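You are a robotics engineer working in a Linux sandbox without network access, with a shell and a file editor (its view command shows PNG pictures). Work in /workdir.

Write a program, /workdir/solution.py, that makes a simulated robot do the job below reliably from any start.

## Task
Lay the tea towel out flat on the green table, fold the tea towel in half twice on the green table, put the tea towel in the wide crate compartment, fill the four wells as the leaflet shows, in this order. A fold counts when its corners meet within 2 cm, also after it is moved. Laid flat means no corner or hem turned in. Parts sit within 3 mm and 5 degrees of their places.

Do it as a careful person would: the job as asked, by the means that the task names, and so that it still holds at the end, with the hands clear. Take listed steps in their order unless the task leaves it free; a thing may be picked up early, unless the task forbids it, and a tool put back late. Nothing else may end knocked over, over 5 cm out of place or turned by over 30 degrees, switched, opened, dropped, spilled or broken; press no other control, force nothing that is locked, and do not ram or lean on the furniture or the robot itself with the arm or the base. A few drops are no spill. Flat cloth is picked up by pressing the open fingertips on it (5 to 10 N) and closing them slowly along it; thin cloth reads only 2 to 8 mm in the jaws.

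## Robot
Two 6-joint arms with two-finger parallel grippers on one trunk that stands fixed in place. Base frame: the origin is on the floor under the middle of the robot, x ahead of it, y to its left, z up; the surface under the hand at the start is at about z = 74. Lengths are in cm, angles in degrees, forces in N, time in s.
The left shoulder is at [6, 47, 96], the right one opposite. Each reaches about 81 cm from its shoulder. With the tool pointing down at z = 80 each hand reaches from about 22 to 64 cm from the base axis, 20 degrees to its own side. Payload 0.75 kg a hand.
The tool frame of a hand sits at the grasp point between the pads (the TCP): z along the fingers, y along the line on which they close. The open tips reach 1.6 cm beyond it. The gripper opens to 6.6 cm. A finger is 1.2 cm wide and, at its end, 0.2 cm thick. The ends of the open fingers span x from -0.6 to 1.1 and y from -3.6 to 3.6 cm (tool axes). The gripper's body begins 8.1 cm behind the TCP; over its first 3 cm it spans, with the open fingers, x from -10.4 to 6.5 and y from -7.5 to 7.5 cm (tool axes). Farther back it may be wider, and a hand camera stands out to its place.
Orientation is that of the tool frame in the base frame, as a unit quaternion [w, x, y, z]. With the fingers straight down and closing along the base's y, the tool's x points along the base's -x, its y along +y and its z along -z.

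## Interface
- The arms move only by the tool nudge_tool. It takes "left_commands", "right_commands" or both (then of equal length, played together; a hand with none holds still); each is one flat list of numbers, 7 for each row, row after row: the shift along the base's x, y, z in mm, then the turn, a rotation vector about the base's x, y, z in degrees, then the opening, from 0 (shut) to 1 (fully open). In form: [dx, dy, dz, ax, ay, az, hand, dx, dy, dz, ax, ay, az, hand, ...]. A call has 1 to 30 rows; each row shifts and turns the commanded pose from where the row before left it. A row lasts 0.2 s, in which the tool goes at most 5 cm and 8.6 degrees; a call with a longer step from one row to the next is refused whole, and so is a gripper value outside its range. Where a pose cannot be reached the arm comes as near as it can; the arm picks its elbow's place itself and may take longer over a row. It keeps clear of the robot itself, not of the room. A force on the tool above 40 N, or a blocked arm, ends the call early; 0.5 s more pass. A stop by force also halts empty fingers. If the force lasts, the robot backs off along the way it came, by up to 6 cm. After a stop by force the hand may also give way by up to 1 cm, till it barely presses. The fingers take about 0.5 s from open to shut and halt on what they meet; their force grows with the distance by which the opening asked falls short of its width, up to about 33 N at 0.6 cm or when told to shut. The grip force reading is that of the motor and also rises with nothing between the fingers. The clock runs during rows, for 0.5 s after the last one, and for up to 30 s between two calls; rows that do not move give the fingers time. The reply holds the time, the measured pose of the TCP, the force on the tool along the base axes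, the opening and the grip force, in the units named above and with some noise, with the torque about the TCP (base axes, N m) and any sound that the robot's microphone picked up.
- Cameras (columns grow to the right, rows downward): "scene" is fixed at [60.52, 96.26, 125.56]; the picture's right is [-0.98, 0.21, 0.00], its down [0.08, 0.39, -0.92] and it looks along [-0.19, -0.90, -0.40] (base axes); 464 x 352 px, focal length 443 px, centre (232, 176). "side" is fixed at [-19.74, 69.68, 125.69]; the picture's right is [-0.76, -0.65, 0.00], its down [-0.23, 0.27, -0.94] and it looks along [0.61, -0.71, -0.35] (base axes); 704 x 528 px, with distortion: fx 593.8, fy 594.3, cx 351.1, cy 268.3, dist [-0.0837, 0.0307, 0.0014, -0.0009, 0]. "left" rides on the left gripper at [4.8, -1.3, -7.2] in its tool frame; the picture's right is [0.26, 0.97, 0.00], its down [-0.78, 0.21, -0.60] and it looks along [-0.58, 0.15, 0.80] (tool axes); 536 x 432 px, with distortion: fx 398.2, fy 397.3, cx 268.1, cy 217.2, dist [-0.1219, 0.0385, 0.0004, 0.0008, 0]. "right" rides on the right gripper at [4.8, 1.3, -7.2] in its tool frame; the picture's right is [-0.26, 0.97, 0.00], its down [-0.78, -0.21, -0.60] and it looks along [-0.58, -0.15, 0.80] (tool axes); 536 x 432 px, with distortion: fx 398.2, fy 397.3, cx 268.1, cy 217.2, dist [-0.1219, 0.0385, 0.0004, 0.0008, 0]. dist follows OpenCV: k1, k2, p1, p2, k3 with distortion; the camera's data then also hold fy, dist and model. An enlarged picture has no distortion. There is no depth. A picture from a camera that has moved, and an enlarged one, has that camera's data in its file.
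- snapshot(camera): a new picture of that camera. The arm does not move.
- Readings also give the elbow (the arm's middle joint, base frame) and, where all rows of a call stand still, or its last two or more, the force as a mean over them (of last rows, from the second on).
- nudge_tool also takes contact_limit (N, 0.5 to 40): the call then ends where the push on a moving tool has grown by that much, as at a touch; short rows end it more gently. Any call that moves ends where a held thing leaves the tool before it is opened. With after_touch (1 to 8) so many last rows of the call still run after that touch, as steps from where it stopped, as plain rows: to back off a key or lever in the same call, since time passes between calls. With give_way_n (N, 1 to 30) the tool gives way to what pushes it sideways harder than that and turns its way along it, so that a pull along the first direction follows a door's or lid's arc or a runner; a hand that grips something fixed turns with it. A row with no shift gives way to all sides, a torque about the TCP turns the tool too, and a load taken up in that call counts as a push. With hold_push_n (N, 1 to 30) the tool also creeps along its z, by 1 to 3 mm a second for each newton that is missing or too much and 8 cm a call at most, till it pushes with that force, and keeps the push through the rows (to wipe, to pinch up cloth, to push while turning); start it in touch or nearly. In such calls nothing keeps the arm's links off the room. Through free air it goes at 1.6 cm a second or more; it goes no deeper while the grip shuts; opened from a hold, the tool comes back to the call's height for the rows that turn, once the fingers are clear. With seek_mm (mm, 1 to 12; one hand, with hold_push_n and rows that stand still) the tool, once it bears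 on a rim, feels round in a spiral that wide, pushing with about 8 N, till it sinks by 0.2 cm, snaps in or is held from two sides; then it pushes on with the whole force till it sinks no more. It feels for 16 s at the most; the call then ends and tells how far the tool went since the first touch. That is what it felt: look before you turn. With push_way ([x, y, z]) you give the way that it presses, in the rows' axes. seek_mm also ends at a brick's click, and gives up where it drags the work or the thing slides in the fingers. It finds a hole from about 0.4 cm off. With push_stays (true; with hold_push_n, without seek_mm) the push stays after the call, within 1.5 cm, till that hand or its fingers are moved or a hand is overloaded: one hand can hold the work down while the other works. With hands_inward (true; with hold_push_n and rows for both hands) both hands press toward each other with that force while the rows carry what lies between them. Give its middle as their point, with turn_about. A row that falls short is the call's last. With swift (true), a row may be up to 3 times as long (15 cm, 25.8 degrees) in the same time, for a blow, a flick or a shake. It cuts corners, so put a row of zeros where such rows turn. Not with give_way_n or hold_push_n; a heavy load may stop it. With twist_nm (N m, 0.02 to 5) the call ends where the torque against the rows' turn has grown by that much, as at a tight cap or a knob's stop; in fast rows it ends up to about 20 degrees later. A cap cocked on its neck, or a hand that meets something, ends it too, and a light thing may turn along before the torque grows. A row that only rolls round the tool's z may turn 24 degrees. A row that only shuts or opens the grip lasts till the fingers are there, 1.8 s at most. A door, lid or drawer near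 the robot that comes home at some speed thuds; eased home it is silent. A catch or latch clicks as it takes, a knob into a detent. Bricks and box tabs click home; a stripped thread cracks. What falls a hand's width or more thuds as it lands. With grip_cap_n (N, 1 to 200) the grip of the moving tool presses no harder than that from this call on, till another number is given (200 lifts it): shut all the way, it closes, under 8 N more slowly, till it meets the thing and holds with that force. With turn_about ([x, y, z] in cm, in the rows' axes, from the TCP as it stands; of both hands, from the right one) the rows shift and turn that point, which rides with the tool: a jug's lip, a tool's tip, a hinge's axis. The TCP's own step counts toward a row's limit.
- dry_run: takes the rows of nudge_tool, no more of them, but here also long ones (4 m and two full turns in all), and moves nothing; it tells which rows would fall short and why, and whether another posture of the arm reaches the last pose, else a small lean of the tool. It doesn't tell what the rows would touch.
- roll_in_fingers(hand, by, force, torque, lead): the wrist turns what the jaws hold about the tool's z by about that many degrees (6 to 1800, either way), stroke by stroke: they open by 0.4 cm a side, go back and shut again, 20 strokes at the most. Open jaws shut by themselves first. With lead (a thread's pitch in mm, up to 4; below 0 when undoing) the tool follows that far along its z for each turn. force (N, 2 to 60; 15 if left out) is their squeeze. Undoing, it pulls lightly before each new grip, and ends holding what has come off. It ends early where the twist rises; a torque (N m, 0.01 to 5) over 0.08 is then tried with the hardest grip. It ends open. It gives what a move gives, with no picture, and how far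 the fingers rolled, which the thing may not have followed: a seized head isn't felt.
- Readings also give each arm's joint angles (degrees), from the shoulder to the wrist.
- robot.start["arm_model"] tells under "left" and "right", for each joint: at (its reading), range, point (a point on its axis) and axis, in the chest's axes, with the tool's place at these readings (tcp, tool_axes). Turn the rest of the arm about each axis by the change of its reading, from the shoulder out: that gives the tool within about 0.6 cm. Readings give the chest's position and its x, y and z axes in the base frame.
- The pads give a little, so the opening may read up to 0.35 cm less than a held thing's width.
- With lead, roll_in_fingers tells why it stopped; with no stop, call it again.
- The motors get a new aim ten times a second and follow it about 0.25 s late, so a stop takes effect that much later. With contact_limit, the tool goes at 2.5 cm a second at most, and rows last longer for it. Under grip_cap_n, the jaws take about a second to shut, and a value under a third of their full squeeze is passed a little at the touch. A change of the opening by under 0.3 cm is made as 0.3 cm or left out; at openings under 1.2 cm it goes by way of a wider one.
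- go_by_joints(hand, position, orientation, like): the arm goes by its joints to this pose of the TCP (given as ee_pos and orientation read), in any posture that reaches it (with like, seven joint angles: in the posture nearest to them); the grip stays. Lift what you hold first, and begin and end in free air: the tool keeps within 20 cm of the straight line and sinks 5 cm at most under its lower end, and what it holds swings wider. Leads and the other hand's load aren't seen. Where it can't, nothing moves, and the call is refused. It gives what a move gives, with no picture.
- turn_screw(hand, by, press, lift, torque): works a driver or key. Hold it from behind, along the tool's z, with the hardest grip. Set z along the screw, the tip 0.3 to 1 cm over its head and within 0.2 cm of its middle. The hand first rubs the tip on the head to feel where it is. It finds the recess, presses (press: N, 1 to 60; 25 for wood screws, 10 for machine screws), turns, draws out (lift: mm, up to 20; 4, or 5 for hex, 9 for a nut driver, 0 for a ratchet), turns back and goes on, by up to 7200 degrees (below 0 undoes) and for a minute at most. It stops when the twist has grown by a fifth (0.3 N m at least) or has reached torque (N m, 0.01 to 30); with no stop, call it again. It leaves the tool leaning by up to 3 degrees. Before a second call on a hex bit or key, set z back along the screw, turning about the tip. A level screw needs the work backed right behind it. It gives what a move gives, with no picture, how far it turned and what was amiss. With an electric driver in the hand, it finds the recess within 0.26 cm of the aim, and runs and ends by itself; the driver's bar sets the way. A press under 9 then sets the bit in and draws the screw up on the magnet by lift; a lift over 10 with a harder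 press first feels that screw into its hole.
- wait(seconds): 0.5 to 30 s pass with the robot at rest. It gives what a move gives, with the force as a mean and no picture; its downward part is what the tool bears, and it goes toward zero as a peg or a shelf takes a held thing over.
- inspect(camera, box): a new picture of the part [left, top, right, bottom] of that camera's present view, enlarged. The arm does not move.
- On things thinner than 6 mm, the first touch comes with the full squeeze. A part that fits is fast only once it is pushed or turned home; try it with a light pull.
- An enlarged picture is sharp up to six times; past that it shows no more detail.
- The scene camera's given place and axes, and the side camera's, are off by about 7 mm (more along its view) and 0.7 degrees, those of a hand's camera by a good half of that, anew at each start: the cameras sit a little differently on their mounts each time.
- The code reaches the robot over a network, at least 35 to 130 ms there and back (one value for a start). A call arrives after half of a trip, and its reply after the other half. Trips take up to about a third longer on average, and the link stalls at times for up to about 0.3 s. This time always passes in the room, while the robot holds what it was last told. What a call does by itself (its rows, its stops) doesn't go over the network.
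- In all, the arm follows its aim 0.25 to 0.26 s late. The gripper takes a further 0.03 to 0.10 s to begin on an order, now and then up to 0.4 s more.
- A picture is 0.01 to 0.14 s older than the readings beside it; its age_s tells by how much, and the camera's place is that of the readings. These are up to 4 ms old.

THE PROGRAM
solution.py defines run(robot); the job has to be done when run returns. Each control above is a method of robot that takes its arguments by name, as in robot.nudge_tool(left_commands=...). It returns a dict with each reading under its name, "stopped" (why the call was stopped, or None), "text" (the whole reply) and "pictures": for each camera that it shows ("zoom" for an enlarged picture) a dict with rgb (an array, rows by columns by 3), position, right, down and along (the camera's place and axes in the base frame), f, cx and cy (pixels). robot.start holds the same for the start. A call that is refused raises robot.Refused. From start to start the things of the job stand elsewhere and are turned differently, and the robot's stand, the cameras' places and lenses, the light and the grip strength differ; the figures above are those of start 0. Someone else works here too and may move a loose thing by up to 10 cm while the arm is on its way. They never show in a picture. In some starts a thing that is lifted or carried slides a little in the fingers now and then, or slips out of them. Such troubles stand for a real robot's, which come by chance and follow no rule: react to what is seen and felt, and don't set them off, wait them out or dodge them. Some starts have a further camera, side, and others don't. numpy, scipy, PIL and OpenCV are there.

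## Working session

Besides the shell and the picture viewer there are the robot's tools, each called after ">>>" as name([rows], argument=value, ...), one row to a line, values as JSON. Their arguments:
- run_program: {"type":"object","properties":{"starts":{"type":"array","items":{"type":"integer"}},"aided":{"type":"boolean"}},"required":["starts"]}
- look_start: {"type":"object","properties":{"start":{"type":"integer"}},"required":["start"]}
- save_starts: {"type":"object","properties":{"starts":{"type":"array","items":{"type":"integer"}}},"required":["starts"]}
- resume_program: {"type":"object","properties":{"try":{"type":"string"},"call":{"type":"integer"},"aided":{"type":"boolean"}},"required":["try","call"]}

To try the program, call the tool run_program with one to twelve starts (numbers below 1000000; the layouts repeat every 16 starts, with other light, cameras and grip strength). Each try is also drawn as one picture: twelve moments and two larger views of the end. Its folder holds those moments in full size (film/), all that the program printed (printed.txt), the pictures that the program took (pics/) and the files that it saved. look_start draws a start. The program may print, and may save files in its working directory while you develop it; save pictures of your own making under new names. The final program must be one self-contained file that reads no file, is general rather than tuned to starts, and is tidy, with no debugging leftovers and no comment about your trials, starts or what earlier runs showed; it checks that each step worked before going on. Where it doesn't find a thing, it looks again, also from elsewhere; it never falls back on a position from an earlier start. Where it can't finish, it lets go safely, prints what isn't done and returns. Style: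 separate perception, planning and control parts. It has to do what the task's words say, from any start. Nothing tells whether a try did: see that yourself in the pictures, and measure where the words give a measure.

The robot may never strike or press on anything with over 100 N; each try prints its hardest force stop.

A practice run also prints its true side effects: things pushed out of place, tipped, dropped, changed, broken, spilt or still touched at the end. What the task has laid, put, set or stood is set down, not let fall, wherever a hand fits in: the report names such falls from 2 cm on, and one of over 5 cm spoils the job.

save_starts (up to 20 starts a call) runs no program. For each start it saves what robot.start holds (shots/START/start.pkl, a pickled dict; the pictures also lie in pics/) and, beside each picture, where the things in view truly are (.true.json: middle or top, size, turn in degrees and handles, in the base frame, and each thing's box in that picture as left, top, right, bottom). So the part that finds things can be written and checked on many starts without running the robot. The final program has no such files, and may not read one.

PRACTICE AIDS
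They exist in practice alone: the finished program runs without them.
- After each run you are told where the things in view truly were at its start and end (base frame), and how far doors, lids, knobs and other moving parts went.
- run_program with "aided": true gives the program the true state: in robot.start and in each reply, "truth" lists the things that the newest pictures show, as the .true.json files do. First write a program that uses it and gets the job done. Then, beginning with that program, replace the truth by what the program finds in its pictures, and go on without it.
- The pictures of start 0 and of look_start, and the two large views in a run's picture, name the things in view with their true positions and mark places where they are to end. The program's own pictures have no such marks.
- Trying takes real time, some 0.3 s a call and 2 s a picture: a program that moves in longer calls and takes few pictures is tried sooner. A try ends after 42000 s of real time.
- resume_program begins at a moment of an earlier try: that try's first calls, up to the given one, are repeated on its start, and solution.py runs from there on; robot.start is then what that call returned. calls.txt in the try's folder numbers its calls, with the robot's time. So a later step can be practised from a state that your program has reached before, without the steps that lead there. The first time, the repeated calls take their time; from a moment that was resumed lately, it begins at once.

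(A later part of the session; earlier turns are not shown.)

```bash
cd /workdir; cat dev/devkit.py dev/cl3.py dev/cl4.py dev/cl5.py dev/cl6.py dev/cl7.py dev/e16.py; cat dev/build.sh
```

```text
# ---- development only
import pickle, time, os, sys, traceback
np.set_printoptions(precision=2, suppress=True, linewidth=200)
T0 = time.time(); np.set_printoptions(legacy='1.25')
class Tap:
    def __init__(s, robot):
        s.robot = robot; s.start = robot.start; s.Refused = robot.Refused; s.log = [('start', {}, robot.start)]
        s.truth = {t['name']: t for t in robot.start.get('truth', [])}; s.out = open('dev.txt', 'w'); s.t = robot.start.get('t', 0); s.n = 0
    def say(s, *a):
        print('[%d %.0fs %.0fr]' % (s.n, s.t, time.time() - T0), *a, file=s.out, flush=True)
    def __getattr__(s, name):
        def call(**kw):
            r = getattr(s.robot, name)(**kw); s.n += 1
            s.log.append((name, kw, r)); s.t = r.get('t', s.t)
            for t in r.get('truth', []): s.truth[t['name']] = t
            odd = [(k + ': ' + str(r[k]))[:130] for k in r if not k.startswith(('left_', 'right_', 'chest', 'left joints', 'right joints', 'stops so', 'stopped in')) and k not in ('t', 'text', 'pictures', 'truth', 'taken', 'head pan, tilt') and r[k] is not None]
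            if odd and name != 'inspect': s.say('NOTE', name, odd)
            return r
        return call
    def save(s):
        pickle.dump(s.log, open('log.pkl', 'wb'))
def report(g, tag=''):
    for h in HANDS:
        a, b = g.pose(h), g.target(h)
        g.robot.say(tag, h[0], a.p, 'err', a.p - b.p, turn_vector(a.R @ b.R.T).round(1), 'F', g.force(h), 'op', g.opening(h), g.reading[h + '_finger_force'])
def run(robot):
    tap = Tap(robot)
    try:
        main(tap)
    except Exception:
        print(traceback.format_exc()[-250:]); tap.say(traceback.format_exc())
    tap.save()
Corner=namedtuple('Corner','p a b')
def tw(g,tag):
    g.robot.snapshot(camera='scene'); T=g.robot.truth['tea towel']
    g.robot.say(tag,'open',T['lies_open'],'top',T['top_z'],T['own_corners']); return np.array(T['own_corners'])[:,:2]
def both(g,tag):
    if 'side' in g.robot.start['pictures']: g.robot.snapshot(camera='side')
    return tw(g,tag)
def corners(g): return np.array(g.robot.truth['tea towel']['own_corners'])[:,:2]
def rep(g,hands,tag):
    for h in hands:
        a,b=g.pose(h),g.target(h); g.robot.say(tag,h[0],'tip',tip_of(a),'err',tip_of(a)-tip_of(b),'op',g.opening(h))
def corner_pinch(g,h,c,want,k=0,swings=range(-45,46,15),inner=3.4,sweep=1.0):
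    """c.a is the hem to hang from; want is the heading that it is to take"""
    m=unit(c.a+c.b); turn=wrap(want-heading(c.a)); opts=[]; side=np.sign(across(c.a)@c.b)
    for sw in swings:
        out=along(heading(-m)+sw*side); e=c.p+m*2.2+out*1.556/math.cos(math.radians(45-abs(sw))); i=inner+.4*k-.6*abs(sw)/45
        opts+=[(cost+.3*abs(sw),p) for cost,p in pinch_options(g.arms[h],e-out*i,out,i+1.4,g.blocks,turn,sweep=sweep)]
    if not opts: raise Failure('no pinch %s %s'%(h,c.p))
    p=min(opts,key=lambda o:o[0])[1]; p.corner=c; p.inset=np.array([(p.spot-c.p)@c.a,(p.spot-c.p)@c.b]); p.want=turn; return p
def sure(g,make,hands):
    G={}; todo=list(hands)
    for k in range(4):
        now={h:make(h,k) for h in todo}; held=g.pinch(now); G.update(now)
        g.robot.say('TRY',k,{h:(g.opening(h),round(now[h].width,1),now[h].pitch,now[h].sweep) for h in now})
        todo=[h for h in todo if h not in held]
        if not todo: return G
        [g.look(h) for h in todo]; tw(g,'retry')
    raise Failure('no grip')
def pair(mid,z,angle,span,turns): return {h:(at_height(mid+along(angle)*span/2*SIDE[h],z),turns[h]) for h in HANDS}
def hoist(g,G,place,top,span):
    tips={h:tip_of(g.target(h)) for h in HANDS}; mid=(tips['left']+tips['right'])/2; d=(tips['left']-tips['right'])[:2]; a0=heading(d); s0=min(norm(d),span)
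    return [pair(mid[:2]+(place-mid[:2])*t**2,mid[2]+(top-mid[2])*min(1,t*1.3),a0+wrap(90-a0)*t,s0+(span-s0)*t,{h:G[h].turn+(G[h].want-G[h].turn)*t for h in G}) for t in np.linspace(0,1,11)[1:]]
def look_over(g,tag,at,dist=40,gap=11):
    g.travel({h:viewing_pose(h,(at[0],at[1]+SIDE[h]*gap,74),dist,tool_axes(-SIDE[h]*25,-4)) for h in HANDS},{h:6.6 for h in HANDS})
    [g.look(h) for h in HANDS]; return tw(g,tag)
def flat_corner(C,i,j):
    k=(2*i-j)%4; a=unit(C[j]-C[i]); b=across(a)*np.sign(across(a)@(C[k]-C[i])); return Corner(C[i],a,b)
def hang_lay(g,G,y,long=45.,short=30.4,x1=29.5,drop=1.5):
    span=long-sum(k.inset[0] for k in G.values()); L=short-np.mean([k.inset[1] for k in G.values()]); top=74+L+2.5; x0=x1+L+5; T={h:G[h].want for h in G}
    g.carry(G,hoist(g,G,np.array([x0,y]),top,span),15,rest=3); tw(g,'hang')
    g.carry(G,[pair(np.array([x0-d,y]),74+z,90,span,T) for d,z in((8,L-2.5),(x0-x1-7,6),(x0-x1-1,drop+.5),(x0-x1,drop))],12); rep(g,G,'laid'); tw(g,'laid'); g.let_go(G)
def park(g,name,to):
    t=g.robot.truth[name]; c=np.array(t['centre']); top=t['foot_top_z'][1]; arm=g.arms['left']; az=heading(c-arm.shoulder)
    yaw=az if 'tin' in name or 'bottle' in name else az+wrap(t['yaw']-az,180); z=top-(3.5 if 'bottle' in name else 1.8)
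    for pitch in range(0,46,3):
        P=Pose(at_height(c,z),tool_axes(yaw,pitch)); Q=Pose(at_height(to,z+.1),tool_axes(heading(np.array(to)-arm.shoulder[:2]),pitch))
        if all(arm.inverse(raised(x,d),2) is not None for x in(P,Q) for d in(0,10)): break
    g.travel({'left':raised(P,8)},{'left':6.6 if 'tin' in name else 5.5},ease=False); g.move({'left':P}); g.jaws({'left':0},2,grip_cap_n=15)
    g.move({'left':[raised(P,9),raised(Q,9),Q]},by_joints=True); g.jaws({'left':6.6},grip_cap_n=200); g.move({'left':raised(Q,9)},ease=False)
def start_up(robot):
    g=Rig(robot); N=int(os.getcwd().split('start')[-1]); S=N%16
    for h in HANDS: g.arms[h].errors=np.array(CAL[N][h]); g.resync(h)
    g.blocks+=[Block((42,-34),0,(14,14.4),77.6),Block((73.5,-25),6,(9.7,21),100.5,.5)]
    g.travel({h:Pose(np.array([34,SIDE[h]*25,100.]),tool_axes(0)) for h in HANDS},ease=False)
    for n,to in {3:[('blue matchbox',(66,42)),('wax melt bar',(59,50)),('candle tin',(38,49))],5:[('blue matchbox',(66,38)),('wax melt bar',(48,50)),('small oil bottle',(36,50))]}[S]:
        park(g,n,to)
        if n=='candle tin':
            g.travel({'left':viewing_pose('left',(44,38,74),40,tool_axes(0,-10))}); g.look('left')
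            if norm(np.array(robot.truth[n]['centre'][:2])-to)>4: park(g,n,to)
    return g,S,(N//16)*2+(S==5)
def flatten(g,S,sweep,y=9.5,drop=1.5):
    outs={3:(65,-105),5:(62,-108)}[S]; tw(g,'parked')
    def make(h,k):
        o=outs[h=='right']; s=SIDE[h]; return corner_pinch(g,h,Corner(corners(g)[2 if s>0 else 3],along(o-135*s),along(o+135*s)),-90*s,k,sweep=sweep)
    G=sure(g,make,HANDS); T={h:G[h].want for h in G}
    g.carry(G,hoist(g,G,np.array([29.5,-2]),118.5,25),18,rest=3); tw(g,'hang')
    g.carry(G,[pair(np.array([29.5+d,-2]),z,90,25,T) for d,z in((8,113),(24,97.5))],14); g.jaws({'right':6.6})
    g.move({'right':[G['right'].carried(np.array([52,-26,100.])),viewing_pose('right',(30,4,74),34,tool_axes(70,12))]},20,True); g.look('right'); C=tw(g,'let go')
    def make(h,k):
        C=corners(g); b=unit(C[0]-C[1]); return corner_pinch(g,h,Corner(C[1],across(b),b),90,k,sweep=sweep)
    G['right']=sure(g,make,['right'])['right']; L=G['left']; L.inset=L.inset[::-1]; L.want+=90
    hang_lay(g,G,y,drop=drop); C=look_over(g,'lay2',(42,y))
    if max(abs(norm(C-np.roll(C,1,0))-[45,30.3,45,30.3]))>1.6:
        G=sure(g,lambda h,k:corner_pinch(g,h,flat_corner(corners(g),*((2,1) if h=='left' else (1,2))),-90*SIDE[h],k,sweep=sweep),HANDS)
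        hang_lay(g,G,y,drop=drop); look_over(g,'lay3',(42,y))
def hem_pinch(g,h,c,s,want,k=0,inner=3.4,layers=1):
    """on the hem along c.a, s from the corner; want is the heading that c.a is to take"""
    i=inner+.4*k; turn=wrap(want-heading(c.a)); spot=c.p+c.a*s+c.b*i
    opts=list(pinch_options(g.arms[h],spot,-c.b,min(6.5,i+1.4+.3*(layers>1)),g.blocks,turn,layers=layers))
    if not opts: raise Failure('no hem pinch %s %s'%(h,spot))
    p=min(opts,key=lambda o:o[0])[1]; p.corner=c; p.inset=np.array([s,i]); p.want=turn; return p
def start_up(robot):
    g=Rig(robot); N=int(os.getcwd().split('start')[-1]); S=N%16
    for h in HANDS: g.arms[h].errors=np.array(CAL[N][h]); g.resync(h)
    g.blocks+=[Block((42,-34),0,(14,14.4),77.6),Block((73.5,-25),6,(9.7,21),100.5,.5) if S==3 else Block((73.5,-38),-8,(9.7,21),100.5,.5)]
    g.travel({h:Pose(np.array([34,SIDE[h]*25,100.]),tool_axes(0)) for h in HANDS},ease=False)
    for n,to in {3:[('wax melt bar',(67,34)),('small oil bottle',(67,50)),('blue matchbox',(67,42)),('candle tin',(59,50))],5:[('blue matchbox',(67,34)),('wax melt bar',(67,42)),('small oil bottle',(68,50))]}[S]:
        park(g,n,to)
    return g,S,(N//16)*2+(S==5)
def near_pair(g,s,inner=3.4): return sure(g,lambda h,k:hem_pinch(g,h,flat_corner(corners(g),*((2,1) if h=='left' else (1,2))),s,-90*SIDE[h],k,inner),HANDS)
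def hoist(g,G,place,top,span,angle=90):
    tips={h:tip_of(g.target(h)) for h in HANDS}; mid=(tips['left']+tips['right'])/2; d=(tips['left']-tips['right'])[:2]; a0=heading(d); s0=min(norm(d),span)
    return [pair(mid[:2]+(place-mid[:2])*t**2,mid[2]+(top-mid[2])*min(1,t*1.3),a0+wrap(angle-a0)*t,s0+(span-s0)*t,{h:G[h].turn+(G[h].want-G[h].turn)*t for h in G}) for t in np.linspace(0,1,11)[1:]]
def flatten(g,S,s,y=11,drop=1.2):
    o={3:65,5:62}[S]; tw(g,'parked')
    def make(h,k):
        if h=='left': return corner_pinch(g,h,Corner(corners(g)[2],along(o-135),along(o+135)),0,k)
        return hem_pinch(g,h,Corner(corners(g)[3],along(42),along(132)),5.5,180,k)
    G=sure(g,make,HANDS); span=29.5-2.4-5.5
    g.carry(G,hoist(g,G,np.array([42,-11]),118.5,span,180),18,rest=3); tw(g,'hang'); T={h:G[h].want for h in G}
    g.carry(G,[pair(np.array([42,-11+d]),z,180,span,T) for d,z in((6,114),(17,102))],14); g.jaws({'right':6.6})
    g.move({'left':[G['left'].carried(np.array([31,11,97.])),G['left'].carried(np.array([31,17,94.]))],'right':[G['right'].carried(np.array([54,-6,106.])),viewing_pose('right',(36,-6,74),34,tool_axes(45,0))]},20,True); g.look('right'); C=tw(g,'let go')
    def make(h,k):
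        C=corners(g); b=unit(C[0]-C[1]); return hem_pinch(g,h,Corner(C[1],across(b),b),5,90,k)
    G['right']=sure(g,make,['right'])['right']; L=G['left']; L.inset=L.inset[::-1]
    hang_lay(g,G,y,drop=drop); C=look_over(g,'lay2',(42,y))
    if max(abs(norm(C-np.roll(C,1,0))-[45,30.3,45,30.3]))>1.3:
        hang_lay(g,near_pair(g,s),y,drop=drop); look_over(g,'lay3',(42,y))
def fold1(g,s,drop,apex,y=12.5):
    G=near_pair(g,s); tw(g,'gripped')
    span=45.2-2*s; L=30.4-np.mean([k.inset[1] for k in G.values()]); R=L-15.2; T={h:G[h].want for h in G}; x0=27.5
    at=lambda d,z:pair(np.array([x0+d,y]),74+z,90,span,T)
    g.carry(G,hoist(g,G,np.array([36,y]),74+L+3,span)+[at(0,L+3)],14,rest=3); both(g,'hung')
    g.carry(G,[at(1,L+1.5),at(9,L-3),at(9+R+2,R-1.5)],10); C=tw(g,'flipped'); [g.look(h) for h in G]
    def aim(h,C):
        c=flat_corner(C,*((3,0) if h=='left' else (0,3))); return c.p+c.a*(G[h].inset[0]+.1)+c.b*(G[h].inset[1]-.3),c.b
    arc=lambda C,d,z:{h:(at_height(aim(h,C)[0]+aim(h,C)[1]*d,74+z),T[h]) for h in G}
    g.carry(G,[arc(C,R,apex*R),arc(C,.55*R,(apex-.2)*R)],10); [g.look(h) for h in G]; C=tw(g,'over0')
    g.carry(G,[arc(C,.28*R,.5*R)],10); [g.look(h) for h in G]; C=tw(g,'over')
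    g.carry(G,[arc(C,.06*R,.25*R),arc(C,0,drop+.2)],7); rep(g,G,'down'); tw(g,'held1')
    g.let_go(G,rise=9); [g.look(h) for h in G]; C=look_over(g,'FOLD1',(38,y),30,15); g.robot.say('GAP1',C[2]-C[3],C[1]-C[0])
def skid(g,h,a,b,width=5.,push=4.,z=74.4):
    """press on the cloth at a=(xy,yaw) and move it to b"""
    arm=g.arms[h]; n=2+int(max(norm(b[0]-a[0])/1.6,abs(b[1]-a[1])/5))
    def at(t,dz,pitch,extra=0):
        R=tool_axes(a[1]+(b[1]-a[1])*t,pitch); return tip_pose(at_height(a[0]+(b[0]-a[0])*t+extra,z+dz+.6*abs(R[2,0])),R)
    pitch=next(p for p in sorted(range(-36,46,3),key=abs) if all(arm.inverse(at(t,dz,p),2) is not None for t in(0,.5,1) for dz in(0,2.5)))
    g.travel({h:at(0,2.3,pitch)},{h:width},ease=False); g.move({h:at(0,1.2,pitch)},8); g.settle([h],.25,1)
    g.play({h:g.track(h,[at(0,0,pitch)]*2,[3,3])},None,{h:[0,0,0,push/2,push]}); dz=float(np.clip(g.pose(h).p[2]-at(0,0,pitch).p[2],-.5,.8)); first=tip_of(g.pose(h))
    g.play({h:g.track(h,[at(t,dz,pitch) for t in np.r_[np.linspace(0,1,n+1)[1:],1]],[1]*(n+1))},None,{h:[push]})
    g.robot.say('skid',pitch,round(dz,2),tip_of(g.pose(h))-first,b[0]-a[0],g.force(h))
    g.resync(h); g.move({h:raised(g.target(h),3)},8,ease=False)
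def fold2E(g,side,over,tilt,apex,edge=55.):
    h='left'; C=corners(g); Rt,Lf=(C[0]+C[1])/2,(C[2]+C[3])/2; u=unit(Lf-Rt); a=Lf-across(u)*7.4-u*5.8
    g.travel({'right':HOME['right']},ease=False)
    skid(g,h,(a,heading(u)-180),(np.array([37.,edge+over-5.8]),-90))
    g.travel({h:viewing_pose(h,(35,edge-2,74),28,tool_axes(0,-8)),'right':viewing_pose('right',(35,edge+over-43,74),30,tool_axes(60,10))},{x:6.6 for x in HANDS}); [g.look(x) for x in HANDS]; C=both(g,'overhang')
    Rt,Lf=(C[0]+C[1])/2,(C[2]+C[3])/2; u=unit(Lf-Rt); w=-across(u); gap=.9; t=(edge+gap-(Rt+w*side)[1])/u[1]; tip=Rt+w*side+u*t; inner=45-t; yaw=heading(u)-90; g.robot.say('inner',inner,tip)
    P=lambda xy,z,roll,yaw=yaw:tip_pose(at_height(xy,z),tool_axes(yaw,0,roll))
    g.travel({h:P(tip+u*7,87,-78),'right':HOME['right']},{h:6.2},ease=False); g.move({h:[P(tip+u*7,73.7,-78),P(tip+u*1,73.7,-78)]},12); g.settle([h],.2,2); g.look(h)
    g.move({h:P(tip,73.7,-78)},6); g.jaws({h:0},6,{h:P(tip,74.3,-78)}); g.play({h:[g.goal[h]]*2}); rep(g,[h],'edge grip'); g.look(h); C=both(g,'gripped2')
    if not g.holds_cloth(h): raise Failure('no edge grip')
    R=22.5-inner
    def arc(C,d,z,roll):
        c=(C[0]+C[1])/2; v=unit(tip-w*side-c); return P(c-across(v)*side+v*(inner+d),74+z,roll,heading(v)-90)
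    g.move({h:[arc(C,2*R-1,2.5,-68),arc(C,2*R-5,7,-50),arc(C,2*R-12,apex*.8,-25),arc(C,R,apex,-5)]},10,True); g.look(h); C=both(g,'apex2')
    g.move({h:[arc(C,11,apex*.8,15),arc(C,4,7.5,tilt-8)]},10,True); g.look(h); C=both(g,'over2')
    g.move({h:[arc(C,.3,3.5,tilt),arc(C,-.2,1.0,tilt)]},7,True); rep(g,[h],'down'); g.look(h); both(g,'held2')
    g.jaws({h:1.6},3,{h:arc(C,.2,1.4,tilt)}); g.move({h:[arc(C,-inner-1,1.6,tilt-10),arc(C,-inner-3,6,tilt-25)]},7,ease=False)
    C=both(g,'FOLD2'); g.robot.say('GAP2',C-C.mean(0),round(norm(C[:,None]-C).max(),2)); c=C.mean(0)
    g.travel({h:viewing_pose(h,(c[0]+6,c[1]+8,74),32,tool_axes(-60,0))},{h:6.6}); g.look(h); return u
def transfer(g,kind,u):
    h='right'; c=corners(g).mean(0); w=-across(u); mid=c+w*7.4+u*11; box=np.array([42,-30.5])
    turn={'T3':-90,'T1':0,'T4':90}[kind]; goal=np.array([41.,-1.5 if turn else 2]); y0=-55-turn*.75
    skid(g,'left',(mid,y0+heading(u)-90),(goal,y0+turn),6.,4.,74.6)
    g.travel({'left':HOME['left'],h:viewing_pose(h,(41,-3,74),32,tool_axes(50,5))},{x:6.6 for x in HANDS}); g.look(h); C=both(g,'SKID'); g.robot.say('GAPs',C-C.mean(0),round(norm(C[:,None]-C).max(),2))
    c=C.mean(0); Q=np.array(g.robot.truth['tea towel']['corners'])[:,:2]; g.robot.say('quad',Q); near=Q[:,1].min()
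    def make(h,k):
        if kind=='T1': return hem_pinch(g,h,Corner(np.array([c[0],C[:,1].min()]),along(0),along(90)),5,90,k,3.6+min(1,np.ptp(C[:,1])),4)
        if kind=='T4': return hem_pinch(g,h,Corner(np.array([c[0],C[:,1].min()]),along(180),along(90)),7.5,180,k,3.6+min(1,np.ptp(C[:,1])),4)
        return hem_pinch(g,h,Corner(np.array([c[0],np.sort(Q[:,1])[:2].mean()]),along(0),along(90)),11,0,k,3.6,4)
    G=sure(g,make,[h]); k=G[h]; g.look(h); both(g,'gripped3'); p=tip_of(g.target(h)); inner=k.inset[1]
    at=lambda x,y,z,t=0:{h:(np.array([x,y,74.5+z]),90*t)}
    if kind=='T1':
        L=22.5-inner; a=box[0]-15; b=box[0]+11.6-inner; y=box[1]+5-7.6
        g.carry(G,[at(p[0],p[1]+2,8),at(p[0],p[1]+8,L+2),at(p[0],p[1]+6,L+6,.1),at((p[0]+a)/2,(p[1]+y)/2,L+6,.5),at(a,y,L+6,1)],10,rest=3); both(g,'hang3')
        g.carry(G,[at(a,y,L+2.5,1),at(a+(b-a)*.25,y,L-1,1),at(a+(b-a)*.75,y,8,1),at(b,y,3.5,1),at(b,y,1.2,1)],8)
    else:
        x=box[0]+(3.7 if kind=='T4' else 0); b=box[1]-8.6+inner
        g.carry(G,[at(x,p[1]-2,5),at(x,-15,8.5),at(x,-23,8.5)],8); both(g,'hang3'); g.carry(G,[at(x,b+4,6),at(x,b,3.5),at(x,b,1.2)],8)
    both(g,'held3'); g.let_go(G,3,10); C=tw(g,'MOVED'); g.robot.say('GAP3',C-C.mean(0),round(norm(C[:,None]-C).max(),2))
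    g.travel({h:viewing_pose(h,(*box,74),32,tool_axes(20,-5))},{h:6.6}); g.look(h); both(g,'end')
def hem_of(C,d):
    """indices of the left and right corner of the near (d=1) or far (d=-1) long hem"""
    a,b=sorted([(1,2),(0,3)],key=lambda p:d*C[list(p),0].sum())[0]
    return (a,b) if C[a,1]>C[b,1] else (b,a)
def look4(g,tag,xs,y,half=19):
    for x in xs:
        g.travel({h:plan_look(g.arms[h],(x,y+SIDE[h]*half),34,g.blocks) for h in HANDS},{h:6.6 for h in HANDS}); [g.look(h) for h in HANDS]
    return tw(g,tag)
def take_hem(g,s,d,inner=3.1):
    def make(h,k):
        C=corners(g); i,j=hem_of(C,d); return hem_pinch(g,h,flat_corner(C,*((i,j) if h=='left' else (j,i))),s,-90*SIDE[h],k,inner)
    return sure(g,make,HANDS)
def sheet_of(G): return 45.1-sum(k.inset[0] for k in G.values()), 30.4-np.mean([k.inset[1] for k in G.values()]), {h:G[h].want for h in G}
def hang(g,G,x0,y,d):
    span,L,T=sheet_of(G); top=74+L+4
    g.carry(G,hoist(g,G,np.array([x0+d*12,y]),top,span)+[pair(np.array([x0,y]),top,90,span,T)],16,calm=True); both(g,'hung')
    return lambda a,z:pair(np.array([x0+d*a,y]),74+z,90,span,T)
def flip_lay(g,G,y,d,speed):
    span,L,T=sheet_of(G); at=hang(g,G,44.5-d*16.5,y,d); D=L+3.5
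    g.carry(G,[at(1,L+2.5),at(10,L-2.5),at(D-7,6),at(D-1,1.7),at(D,1.1)],speed,calm=True); rep(g,G,'laid'); tw(g,'laid'); g.let_go(G)
    return look4(g,'lay',(56,33)[::d],y)
def flatten(g,S,s,speed,y=12):
    o={3:65,5:62}[S]; tw(g,'parked')
    def make(h,k):
        if h=='left': return corner_pinch(g,h,Corner(corners(g)[2],along(o-135),along(o+135)),0,k)
        return hem_pinch(g,h,Corner(corners(g)[3],along(42),along(132)),s,180,k,3.1)
    G=sure(g,make,HANDS); span=29.5-2.4-s
    g.carry(G,hoist(g,G,np.array([43,-11]),119.5,span,180),18,calm=True); tw(g,'hang'); T={h:G[h].want for h in G}
    g.carry(G,[pair(np.array([43,-11+d]),z,180,span,T) for d,z in((7,114),(17,102))],14,calm=True); g.jaws({'right':6.6})
    g.move({'left':[G['left'].carried(np.array([31,11,97.])),G['left'].carried(np.array([31,17,94.]))],'right':[G['right'].carried(np.array([54,-6,106.])),viewing_pose('right',(36,-6,74),34,tool_axes(45,0))]},20,True); g.look('right'); C=tw(g,'let go')
    def make(h,k):
        C=corners(g); b=unit(C[0]-C[1]); return hem_pinch(g,h,Corner(C[1],across(b),b),s,90,k,3.1)
    G['right']=sure(g,make,['right'])['right']; L=G['left']; L.inset=L.inset[::-1]
    C=flip_lay(g,G,y,1,speed); d=1
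    if max(abs(norm(C-np.roll(C,1,0))-[45,30.3,45,30.3]))>1.4:
        g.robot.say('AGAIN',d)
        flip_lay(g,take_hem(g,s,d),y,d,speed)
    return d
def fold1(g,s,d,apex,speed,y=13.5):
    idx=hem_of(corners(g),-d); G=take_hem(g,s,d); tw(g,'gripped'); span,L,T=sheet_of(G); R=L-15.2; at=hang(g,G,39.5-d*10.5,y,d)
    g.carry(G,[at(1,L+2.5),at(10,L-2.5),at(10+R+1,R-2)],speed,calm=True); C=tw(g,'flipped')
    def arc(C,a,z):
        l,r=C[idx[0]],C[idx[1]]; u=unit(l-r); b=-across(u)*d; phi=np.clip(heading(u)-90,-6,6)
        foot=r+u*(y-r[1])/u[1]; mid=np.array([foot[0]+d*15,y])-b*(15-(30.4-L)+.2-a)
        return pair(mid,74+z,90+phi,span,{h:T[h]+phi for h in T})
    g.carry(G,[arc(C,R+1,apex*R),arc(C,.6*R,(apex-.15)*R)],10); [g.look(h) for h in G]; C=tw(g,'over0')
    g.carry(G,[arc(C,.28*R,.52*R)],10); [g.look(h) for h in G]; C=tw(g,'over')
    g.carry(G,[arc(C,.06*R,.25*R),arc(C,0,1.)],7); rep(g,G,'down'); [g.look(h) for h in G]; tw(g,'held1')
    g.let_go(G,rise=7); C=look4(g,'FOLD1',(39,),y); g.robot.say('GAP1',*[(C[3-i]-C[i])*[d,1] for i in idx])
def transfer(g,u,side,inner):
    h='right'; c=corners(g).mean(0); w=-across(u)*(1 if c[0]<37 else -1); mid=c+w*7.4+u*11; box=np.array([42,-30.5]); y0=-55
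    skid(g,'left',(mid,y0+heading(u)-90),(np.array([41.,2]),y0),6.,4.,74.6); sg=np.sign(w[0])
    g.travel({'left':HOME['left'],h:plan_look(g.arms[h],(41,-3),32,g.blocks)},{x:6.6 for x in HANDS}); g.look(h); C=both(g,'SKID'); g.robot.say('GAPs',C-C.mean(0),round(norm(C[:,None]-C).max(),2))
    def make(h,k):
        C=corners(g); c=C.mean(0); return hem_pinch(g,h,Corner(np.array([c[0],C[:,1].min()]),along(90-90*sg),along(90)),side,180-90*sg,k,inner+min(1,np.ptp(C[:,1])),4)
    G=sure(g,make,[h]); k=G[h]; g.look(h); both(g,'gripped3'); p=tip_of(g.target(h)); inner=k.inset[1]
    at=lambda x,y,z,t=0:{h:(np.array([x,y,74.5+z]),90*t)}
    L=22.5-inner; a=box[0]-15; b=box[0]+11.6-inner; y=box[1]+.8+(side-7.6)*sg
    g.carry(G,[at(p[0],p[1]+2,8),at(p[0],p[1]+8,L+2),at(p[0],p[1]+6,L+6,.1),at((p[0]+a)/2,(p[1]+y)/2,L+6,.5),at(a+5,y,L+6,1),at(a+4,y,L+2,1)],12,calm=True); both(g,'hang3')
    g.carry(G,[at(a+(b-a)*.35,y,L-1.5,1),at(a+(b-a)*.8,y,8,1),at(b,y,3.5,1),at(b,y,1.2,1)],8)
    both(g,'held3'); g.let_go(G,3,10); C=tw(g,'MOVED'); g.robot.say('GAP3',C-C.mean(0),round(norm(C[:,None]-C).max(),2))
    g.travel({h:plan_look(g.arms[h],box,34,g.blocks)},{h:6.6}); g.look(h); both(g,'end')
def fold2E(g,d,side=7.4,over=3.6,tilt=35,apex=16,edge=55.):
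    h='left'
    def axis(C):
        Rt,Lf=sorted([(C[0]+C[1])/2,(C[2]+C[3])/2],key=lambda p:p[1]); return Rt,Lf,unit(Lf-Rt)
    Rt,Lf,u=axis(corners(g)); a=Lf-across(u)*7.4*d-u*5.8
    g.travel({'right':HOME['right']},ease=False)
    skid(g,h,(a,heading(u)-180),(np.array([37.,edge+over-5.8]),-90))
    g.travel({h:plan_look(g.arms[h],(37,edge-2),28,g.blocks),'right':plan_look(g.arms['right'],(37,edge+over-43),30,g.blocks)},{x:6.6 for x in HANDS}); [g.look(x) for x in HANDS]; C=both(g,'overhang')
    Rt,Lf,u=axis(C); w=-across(u)*d; gap=.9; t=(edge+gap-(Rt+w*side)[1])/u[1]; tip=Rt+w*side+u*t; inner=45-t; yaw=heading(u)-90; g.robot.say('inner',inner,tip)
    P=lambda xy,z,roll,yaw=yaw:tip_pose(at_height(xy,z),tool_axes(yaw,0,roll))
    g.travel({h:P(tip+u*7,87,-78),'right':HOME['right']},{h:6.2},ease=False); g.move({h:[P(tip+u*7,73.7,-78),P(tip+u*1,73.7,-78)]},12); g.settle([h],.2,2); g.look(h)
    g.move({h:P(tip,73.7,-78)},6); g.jaws({h:0},6,{h:P(tip,74.3,-78)}); g.play({h:[g.goal[h]]*2}); rep(g,[h],'edge grip'); g.look(h); C=both(g,'gripped2')
    if not g.holds_cloth(h): raise Failure('no edge grip')
    R=22.5-inner
    def arc(C,a,z,roll):
        c=axis(C)[0] if not idx else C[idx].mean(0); v=unit(tip-w*side-c); return P(c-across(v)*side*d+v*(inner+a),74+z,roll,heading(v)-90)
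    idx=[0,1] if C[0,1]<C[3,1] else [2,3]
    g.move({h:[arc(C,2*R-1,2.5,-68),arc(C,2*R-5,7,-50),arc(C,2*R-12,apex*.8,-25),arc(C,R,apex,-5)]},12,True); g.look(h); C=both(g,'apex2')
    g.move({h:[arc(C,11,apex*.8,15),arc(C,4,7.5,tilt-8)]},10,True); g.look(h); C=both(g,'over2')
    g.move({h:[arc(C,.3,3.5,tilt),arc(C,-.2,1.0,tilt)]},7,True); rep(g,[h],'down'); g.look(h); both(g,'held2')
    g.jaws({h:1.6},3,{h:arc(C,.2,1.4,tilt)}); g.move({h:[arc(C,-inner-1,1.6,tilt-10),arc(C,-inner-3,6,tilt-25)]},7,ease=False)
    C=both(g,'FOLD2'); g.robot.say('GAP2',C-C.mean(0),round(norm(C[:,None]-C).max(),2)); c=C.mean(0)
    g.travel({h:plan_look(g.arms[h],(37,c[1]+8),32,g.blocks)},{h:6.6}); g.look(h); return u
def see(g,name):
    c=np.array(g.robot.truth[name]['centre'])
    g.travel({'left':plan_look(g.arms['left'],c[:2],30,g.blocks)},{'left':6.6},ease=False); g.look('left')
def start_up(robot):
    g=Rig(robot); N=int(os.getcwd().split('start')[-1]); S=N%16
    for h in HANDS: g.arms[h].errors=np.array(CAL[N][h]); g.resync(h)
    g.blocks+=[Block((42,-34),0,(14,14.4),77.6),Block((73.5,-25),6,(9.7,21),100.5,.5) if S==3 else Block((73.5,-38),-8,(9.7,21),100.5,.5)]
    g.travel({h:Pose(np.array([34,SIDE[h]*25,100.]),tool_axes(0)) for h in HANDS},ease=False)
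    plan={3:[('wax melt bar',(68,34)),('small oil bottle',(67,50)),('blue matchbox',(68,42)),('candle tin',(59,50))],5:[('blue matchbox',(68,34)),('wax melt bar',(68,42)),('small oil bottle',(68,50))]}[S]
    for _ in range(3):
        for n,to in plan:
            robot.snapshot(camera='scene')
            if norm(np.array(robot.truth[n]['centre'][:2])-to)>3.5 and robot.truth[n].get('tilt',0)<20: park(g,n,to)
    return g,S,(N//16)*2+(S==5)
def pass1(g,S,s):
    o={3:65,5:62}[S]; tw(g,'parked')
    def make(h,k):
        if h=='left': return corner_pinch(g,h,Corner(corners(g)[2],along(o-135),along(o+135)),0,k)
        return hem_pinch(g,h,Corner(corners(g)[3],along(42),along(132)),s,180,k,3.4)
    G=sure(g,make,HANDS); span=29.5-2.4-s
    g.carry(G,hoist(g,G,np.array([44,-11]),119.5,span,180),18,calm=True); tw(g,'hang'); T={h:G[h].want for h in G}
    g.carry(G,[pair(np.array([44,-11+d]),z,180,span,T) for d,z in((7,114),(17,102))],14,calm=True); g.jaws({'right':6.6})
    g.move({'left':[G['left'].carried(np.array([32,11,97.])),G['left'].carried(np.array([32,17,94.]))],'right':[G['right'].carried(np.array([55,-6,106.])),viewing_pose('right',(36,-6,74),34,tool_axes(45,0))]},20,True); g.look('right'); C=tw(g,'let go')
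    def make(h,k):
        C=corners(g); b=unit(C[0]-C[1]); return hem_pinch(g,h,Corner(C[1],across(b),b),s,90,k,3.4)
    G['right']=sure(g,make,['right'])['right']; L=G['left']; L.inset=L.inset[::-1]; return G
SWINGS={'slow':(0,2.5,None),'soft':(11,1.5,[(-3.5,1),(-3.5,0),(3.6,-2.8),(3.2,-3.5),(3,-3.7),(3,-3.7),(3,-3)]),
        'pump':(14,2,[(-5,1),(-5,0),(7,-5),(7,-8.5),(4,-4.5)]),'fling':(0,3,[(13,-4),(10,-9),(3,-5)])}
def cast(g,G,x,y,d,kind):
    """hang the sheet and lay its free hem down near x; the hands go on along d"""
    span,L,T=sheet_of(G); ahead,clear,rows=SWINGS[kind]; at=lambda a,z:pair(np.array([x+d*a,y]),74+z,90,span,T)
    g.carry(G,hoist(g,G,np.array([x+d*max(ahead,10),y]),74+L+clear+1,span)+[at(ahead,L+clear)],16,calm=True); tw(g,'hung')
    if rows is None: g.carry(G,[at(9,L-2.5),at(19,L-15)],12,calm=True)
    else:
        t=g.robot.t; P=np.cumsum(rows,0)+[ahead,L+clear]
        ok=g.play({h:[g.arms[h].inverse(k.carried(*at(*p)[h]),-3) for p in P] for h,k in G.items()},swift=kind!='soft'); g.robot.say('swing',kind,ok,round(g.robot.t-t,2),[g.opening(h) for h in G])
    return at,L
LAYS={'shallow':(-2,14,[(0,1.8),(14,-1.8),(19,-6),(26,-14.5)]),'mid':(-1,14,[(0,2.2),(4,1.3),(12,-2.5),(22,-14.5)]),
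      'quick':(-1,0,[(0,1.8),(4.6,-1),(4.4,-2),(3.6,-3.2),(3,-3.7),(3,-3.7),(3,-2.7)]),'soft2':(12,0,[(0,2.2),(-4.5,0),(-4.5,0),(3,-2),(3.4,-3.4),(3,-3.7),(3,-3.7),(3,-3.7)])}
def cast(g,G,x,y,d,kind,taut,H=28.8):
    span,L,T=sheet_of(G); ahead,speed,P=LAYS[kind]; P=np.array(P,float) if speed else np.cumsum(P,0); P=P+[ahead,H]
    at=lambda a,z:pair(np.array([x+d*a,y]),74+z,90,span+taut,T)
    g.carry(G,hoist(g,G,np.array([x+d*max(ahead,10),y]),74+H+3,span+taut)+[at(*P[0])],16,calm=True); tw(g,'hung')
    if speed: g.carry(G,[at(*p) for p in P[1:]],speed,calm=True)
    else: g.play({h:[g.arms[h].inverse(k.carried(*at(*p)[h]),-3) for p in P[1:]] for h,k in G.items()})
    return at,P[-1,0]
def offs(g,G,d,tag):
    C=both(g,tag); g.robot.say('OFF',tag,*[round(float(d*(tip_of(g.pose(h))[0]-C[i,0])),1) for h,i in(('left',3),('right',0))],[g.opening(h) for h in G]); return C
def fold1(g,s,kind,taut,more,e,y=13.5):
    G=take_hem(g,s,1,3.2); g.settle(G,.3,1); [g.look(h) for h in G]; tw(g,'gripped'); span,L,T=sheet_of(G)
    at,a=cast(g,G,28.5,y,1,kind,taut); g.carry(G,[at(a+1,12.5)],10); C=offs(g,G,1,'flipped'+kind)
    def arc(C,angle,r,z=None,sp=0):
        l,rr=C[3],C[0]; u=unit(l-rr); b=-across(u); phi=np.clip(heading(u)-90,-6,6); foot=rr+u*(y-rr[1])/u[1]
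        a,h=along(angle)*r; mid=np.array([foot[0]+15,y])-b*(.1+a)
        return pair(mid,74.3+(h if z is None else z),90+phi,span+sp,{h:T[h]+phi for h in T})
    g.carry(G,[arc(C,100,13),arc(C,72,13)],10); [g.look(h) for h in G]; C=tw(g,'over0')
    g.carry(G,[arc(C,72,14.2+more),arc(C,55,14+more),arc(C,35,13.7)],8); [g.look(h) for h in G]; C=tw(g,'over')
    g.carry(G,[arc(C,15,14.8-e),arc(C,0,14.8-e,.7)],7); rep(g,G,'down'); [g.look(h) for h in G]; tw(g,'held1')
    g.let_go(G,rise=7); C=look4(g,'FOLD1',(39,),y); g.robot.say('GAP1',C[2]-C[3],C[1]-C[0])
def main(robot):
    g,S,K=start_up(robot); kinds=list(LAYS); taut=(0,1.5)[K//2%2]; more=(0,.5)[K%2]; e=1.5; o=K//4+K%2*2; robot.say('variant',dict(taut=taut,more=more)); G=pass1(g,S,2.2); y=12
    for i in range(7):
        d=1 if i%2 else -1; k=kinds[(i//2+o+i%2)%4]
        at,a=cast(g,G,45.5-d*17,y,d,k,taut); D=31.5
        g.carry(G,[at(max(a+1,D-4),6),at(D-1,2),at(D,1.2)],12); offs(g,G,d,f'laid{i}{k}')
        if not all(g.holds_cloth(h) for h in G): raise Failure('lost')
    span,L,T=sheet_of(G); g.carry(G,[pair(np.array([31,y]),75.1,90,span,T)],8); g.let_go(G); look4(g,'lay',(56,33),y); robot.say('FLAT CALL',robot.n)
    fold1(g,1.7,kinds[o%4],taut*.6,more,e); robot.say('FOLD1 CALL',robot.n); C=corners(g)
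    if max(norm(C[1]-C[0]),norm(C[2]-C[3]))>3.5: return
    u=fold2E(g,1); robot.say('FOLD2 CALL',robot.n); transfer(g,u,(7.4,5.)[K%2],(3.6,4.2)[K//2%2])
#!/bin/bash
# usage: build.sh [extra files]; concatenates the parts into solution.py
cd /workdir; cat src/[a-y]_*.py > dev/core.py; cat dev/core.py "$@" > solution.py; python3 -m py_compile solution.py
```

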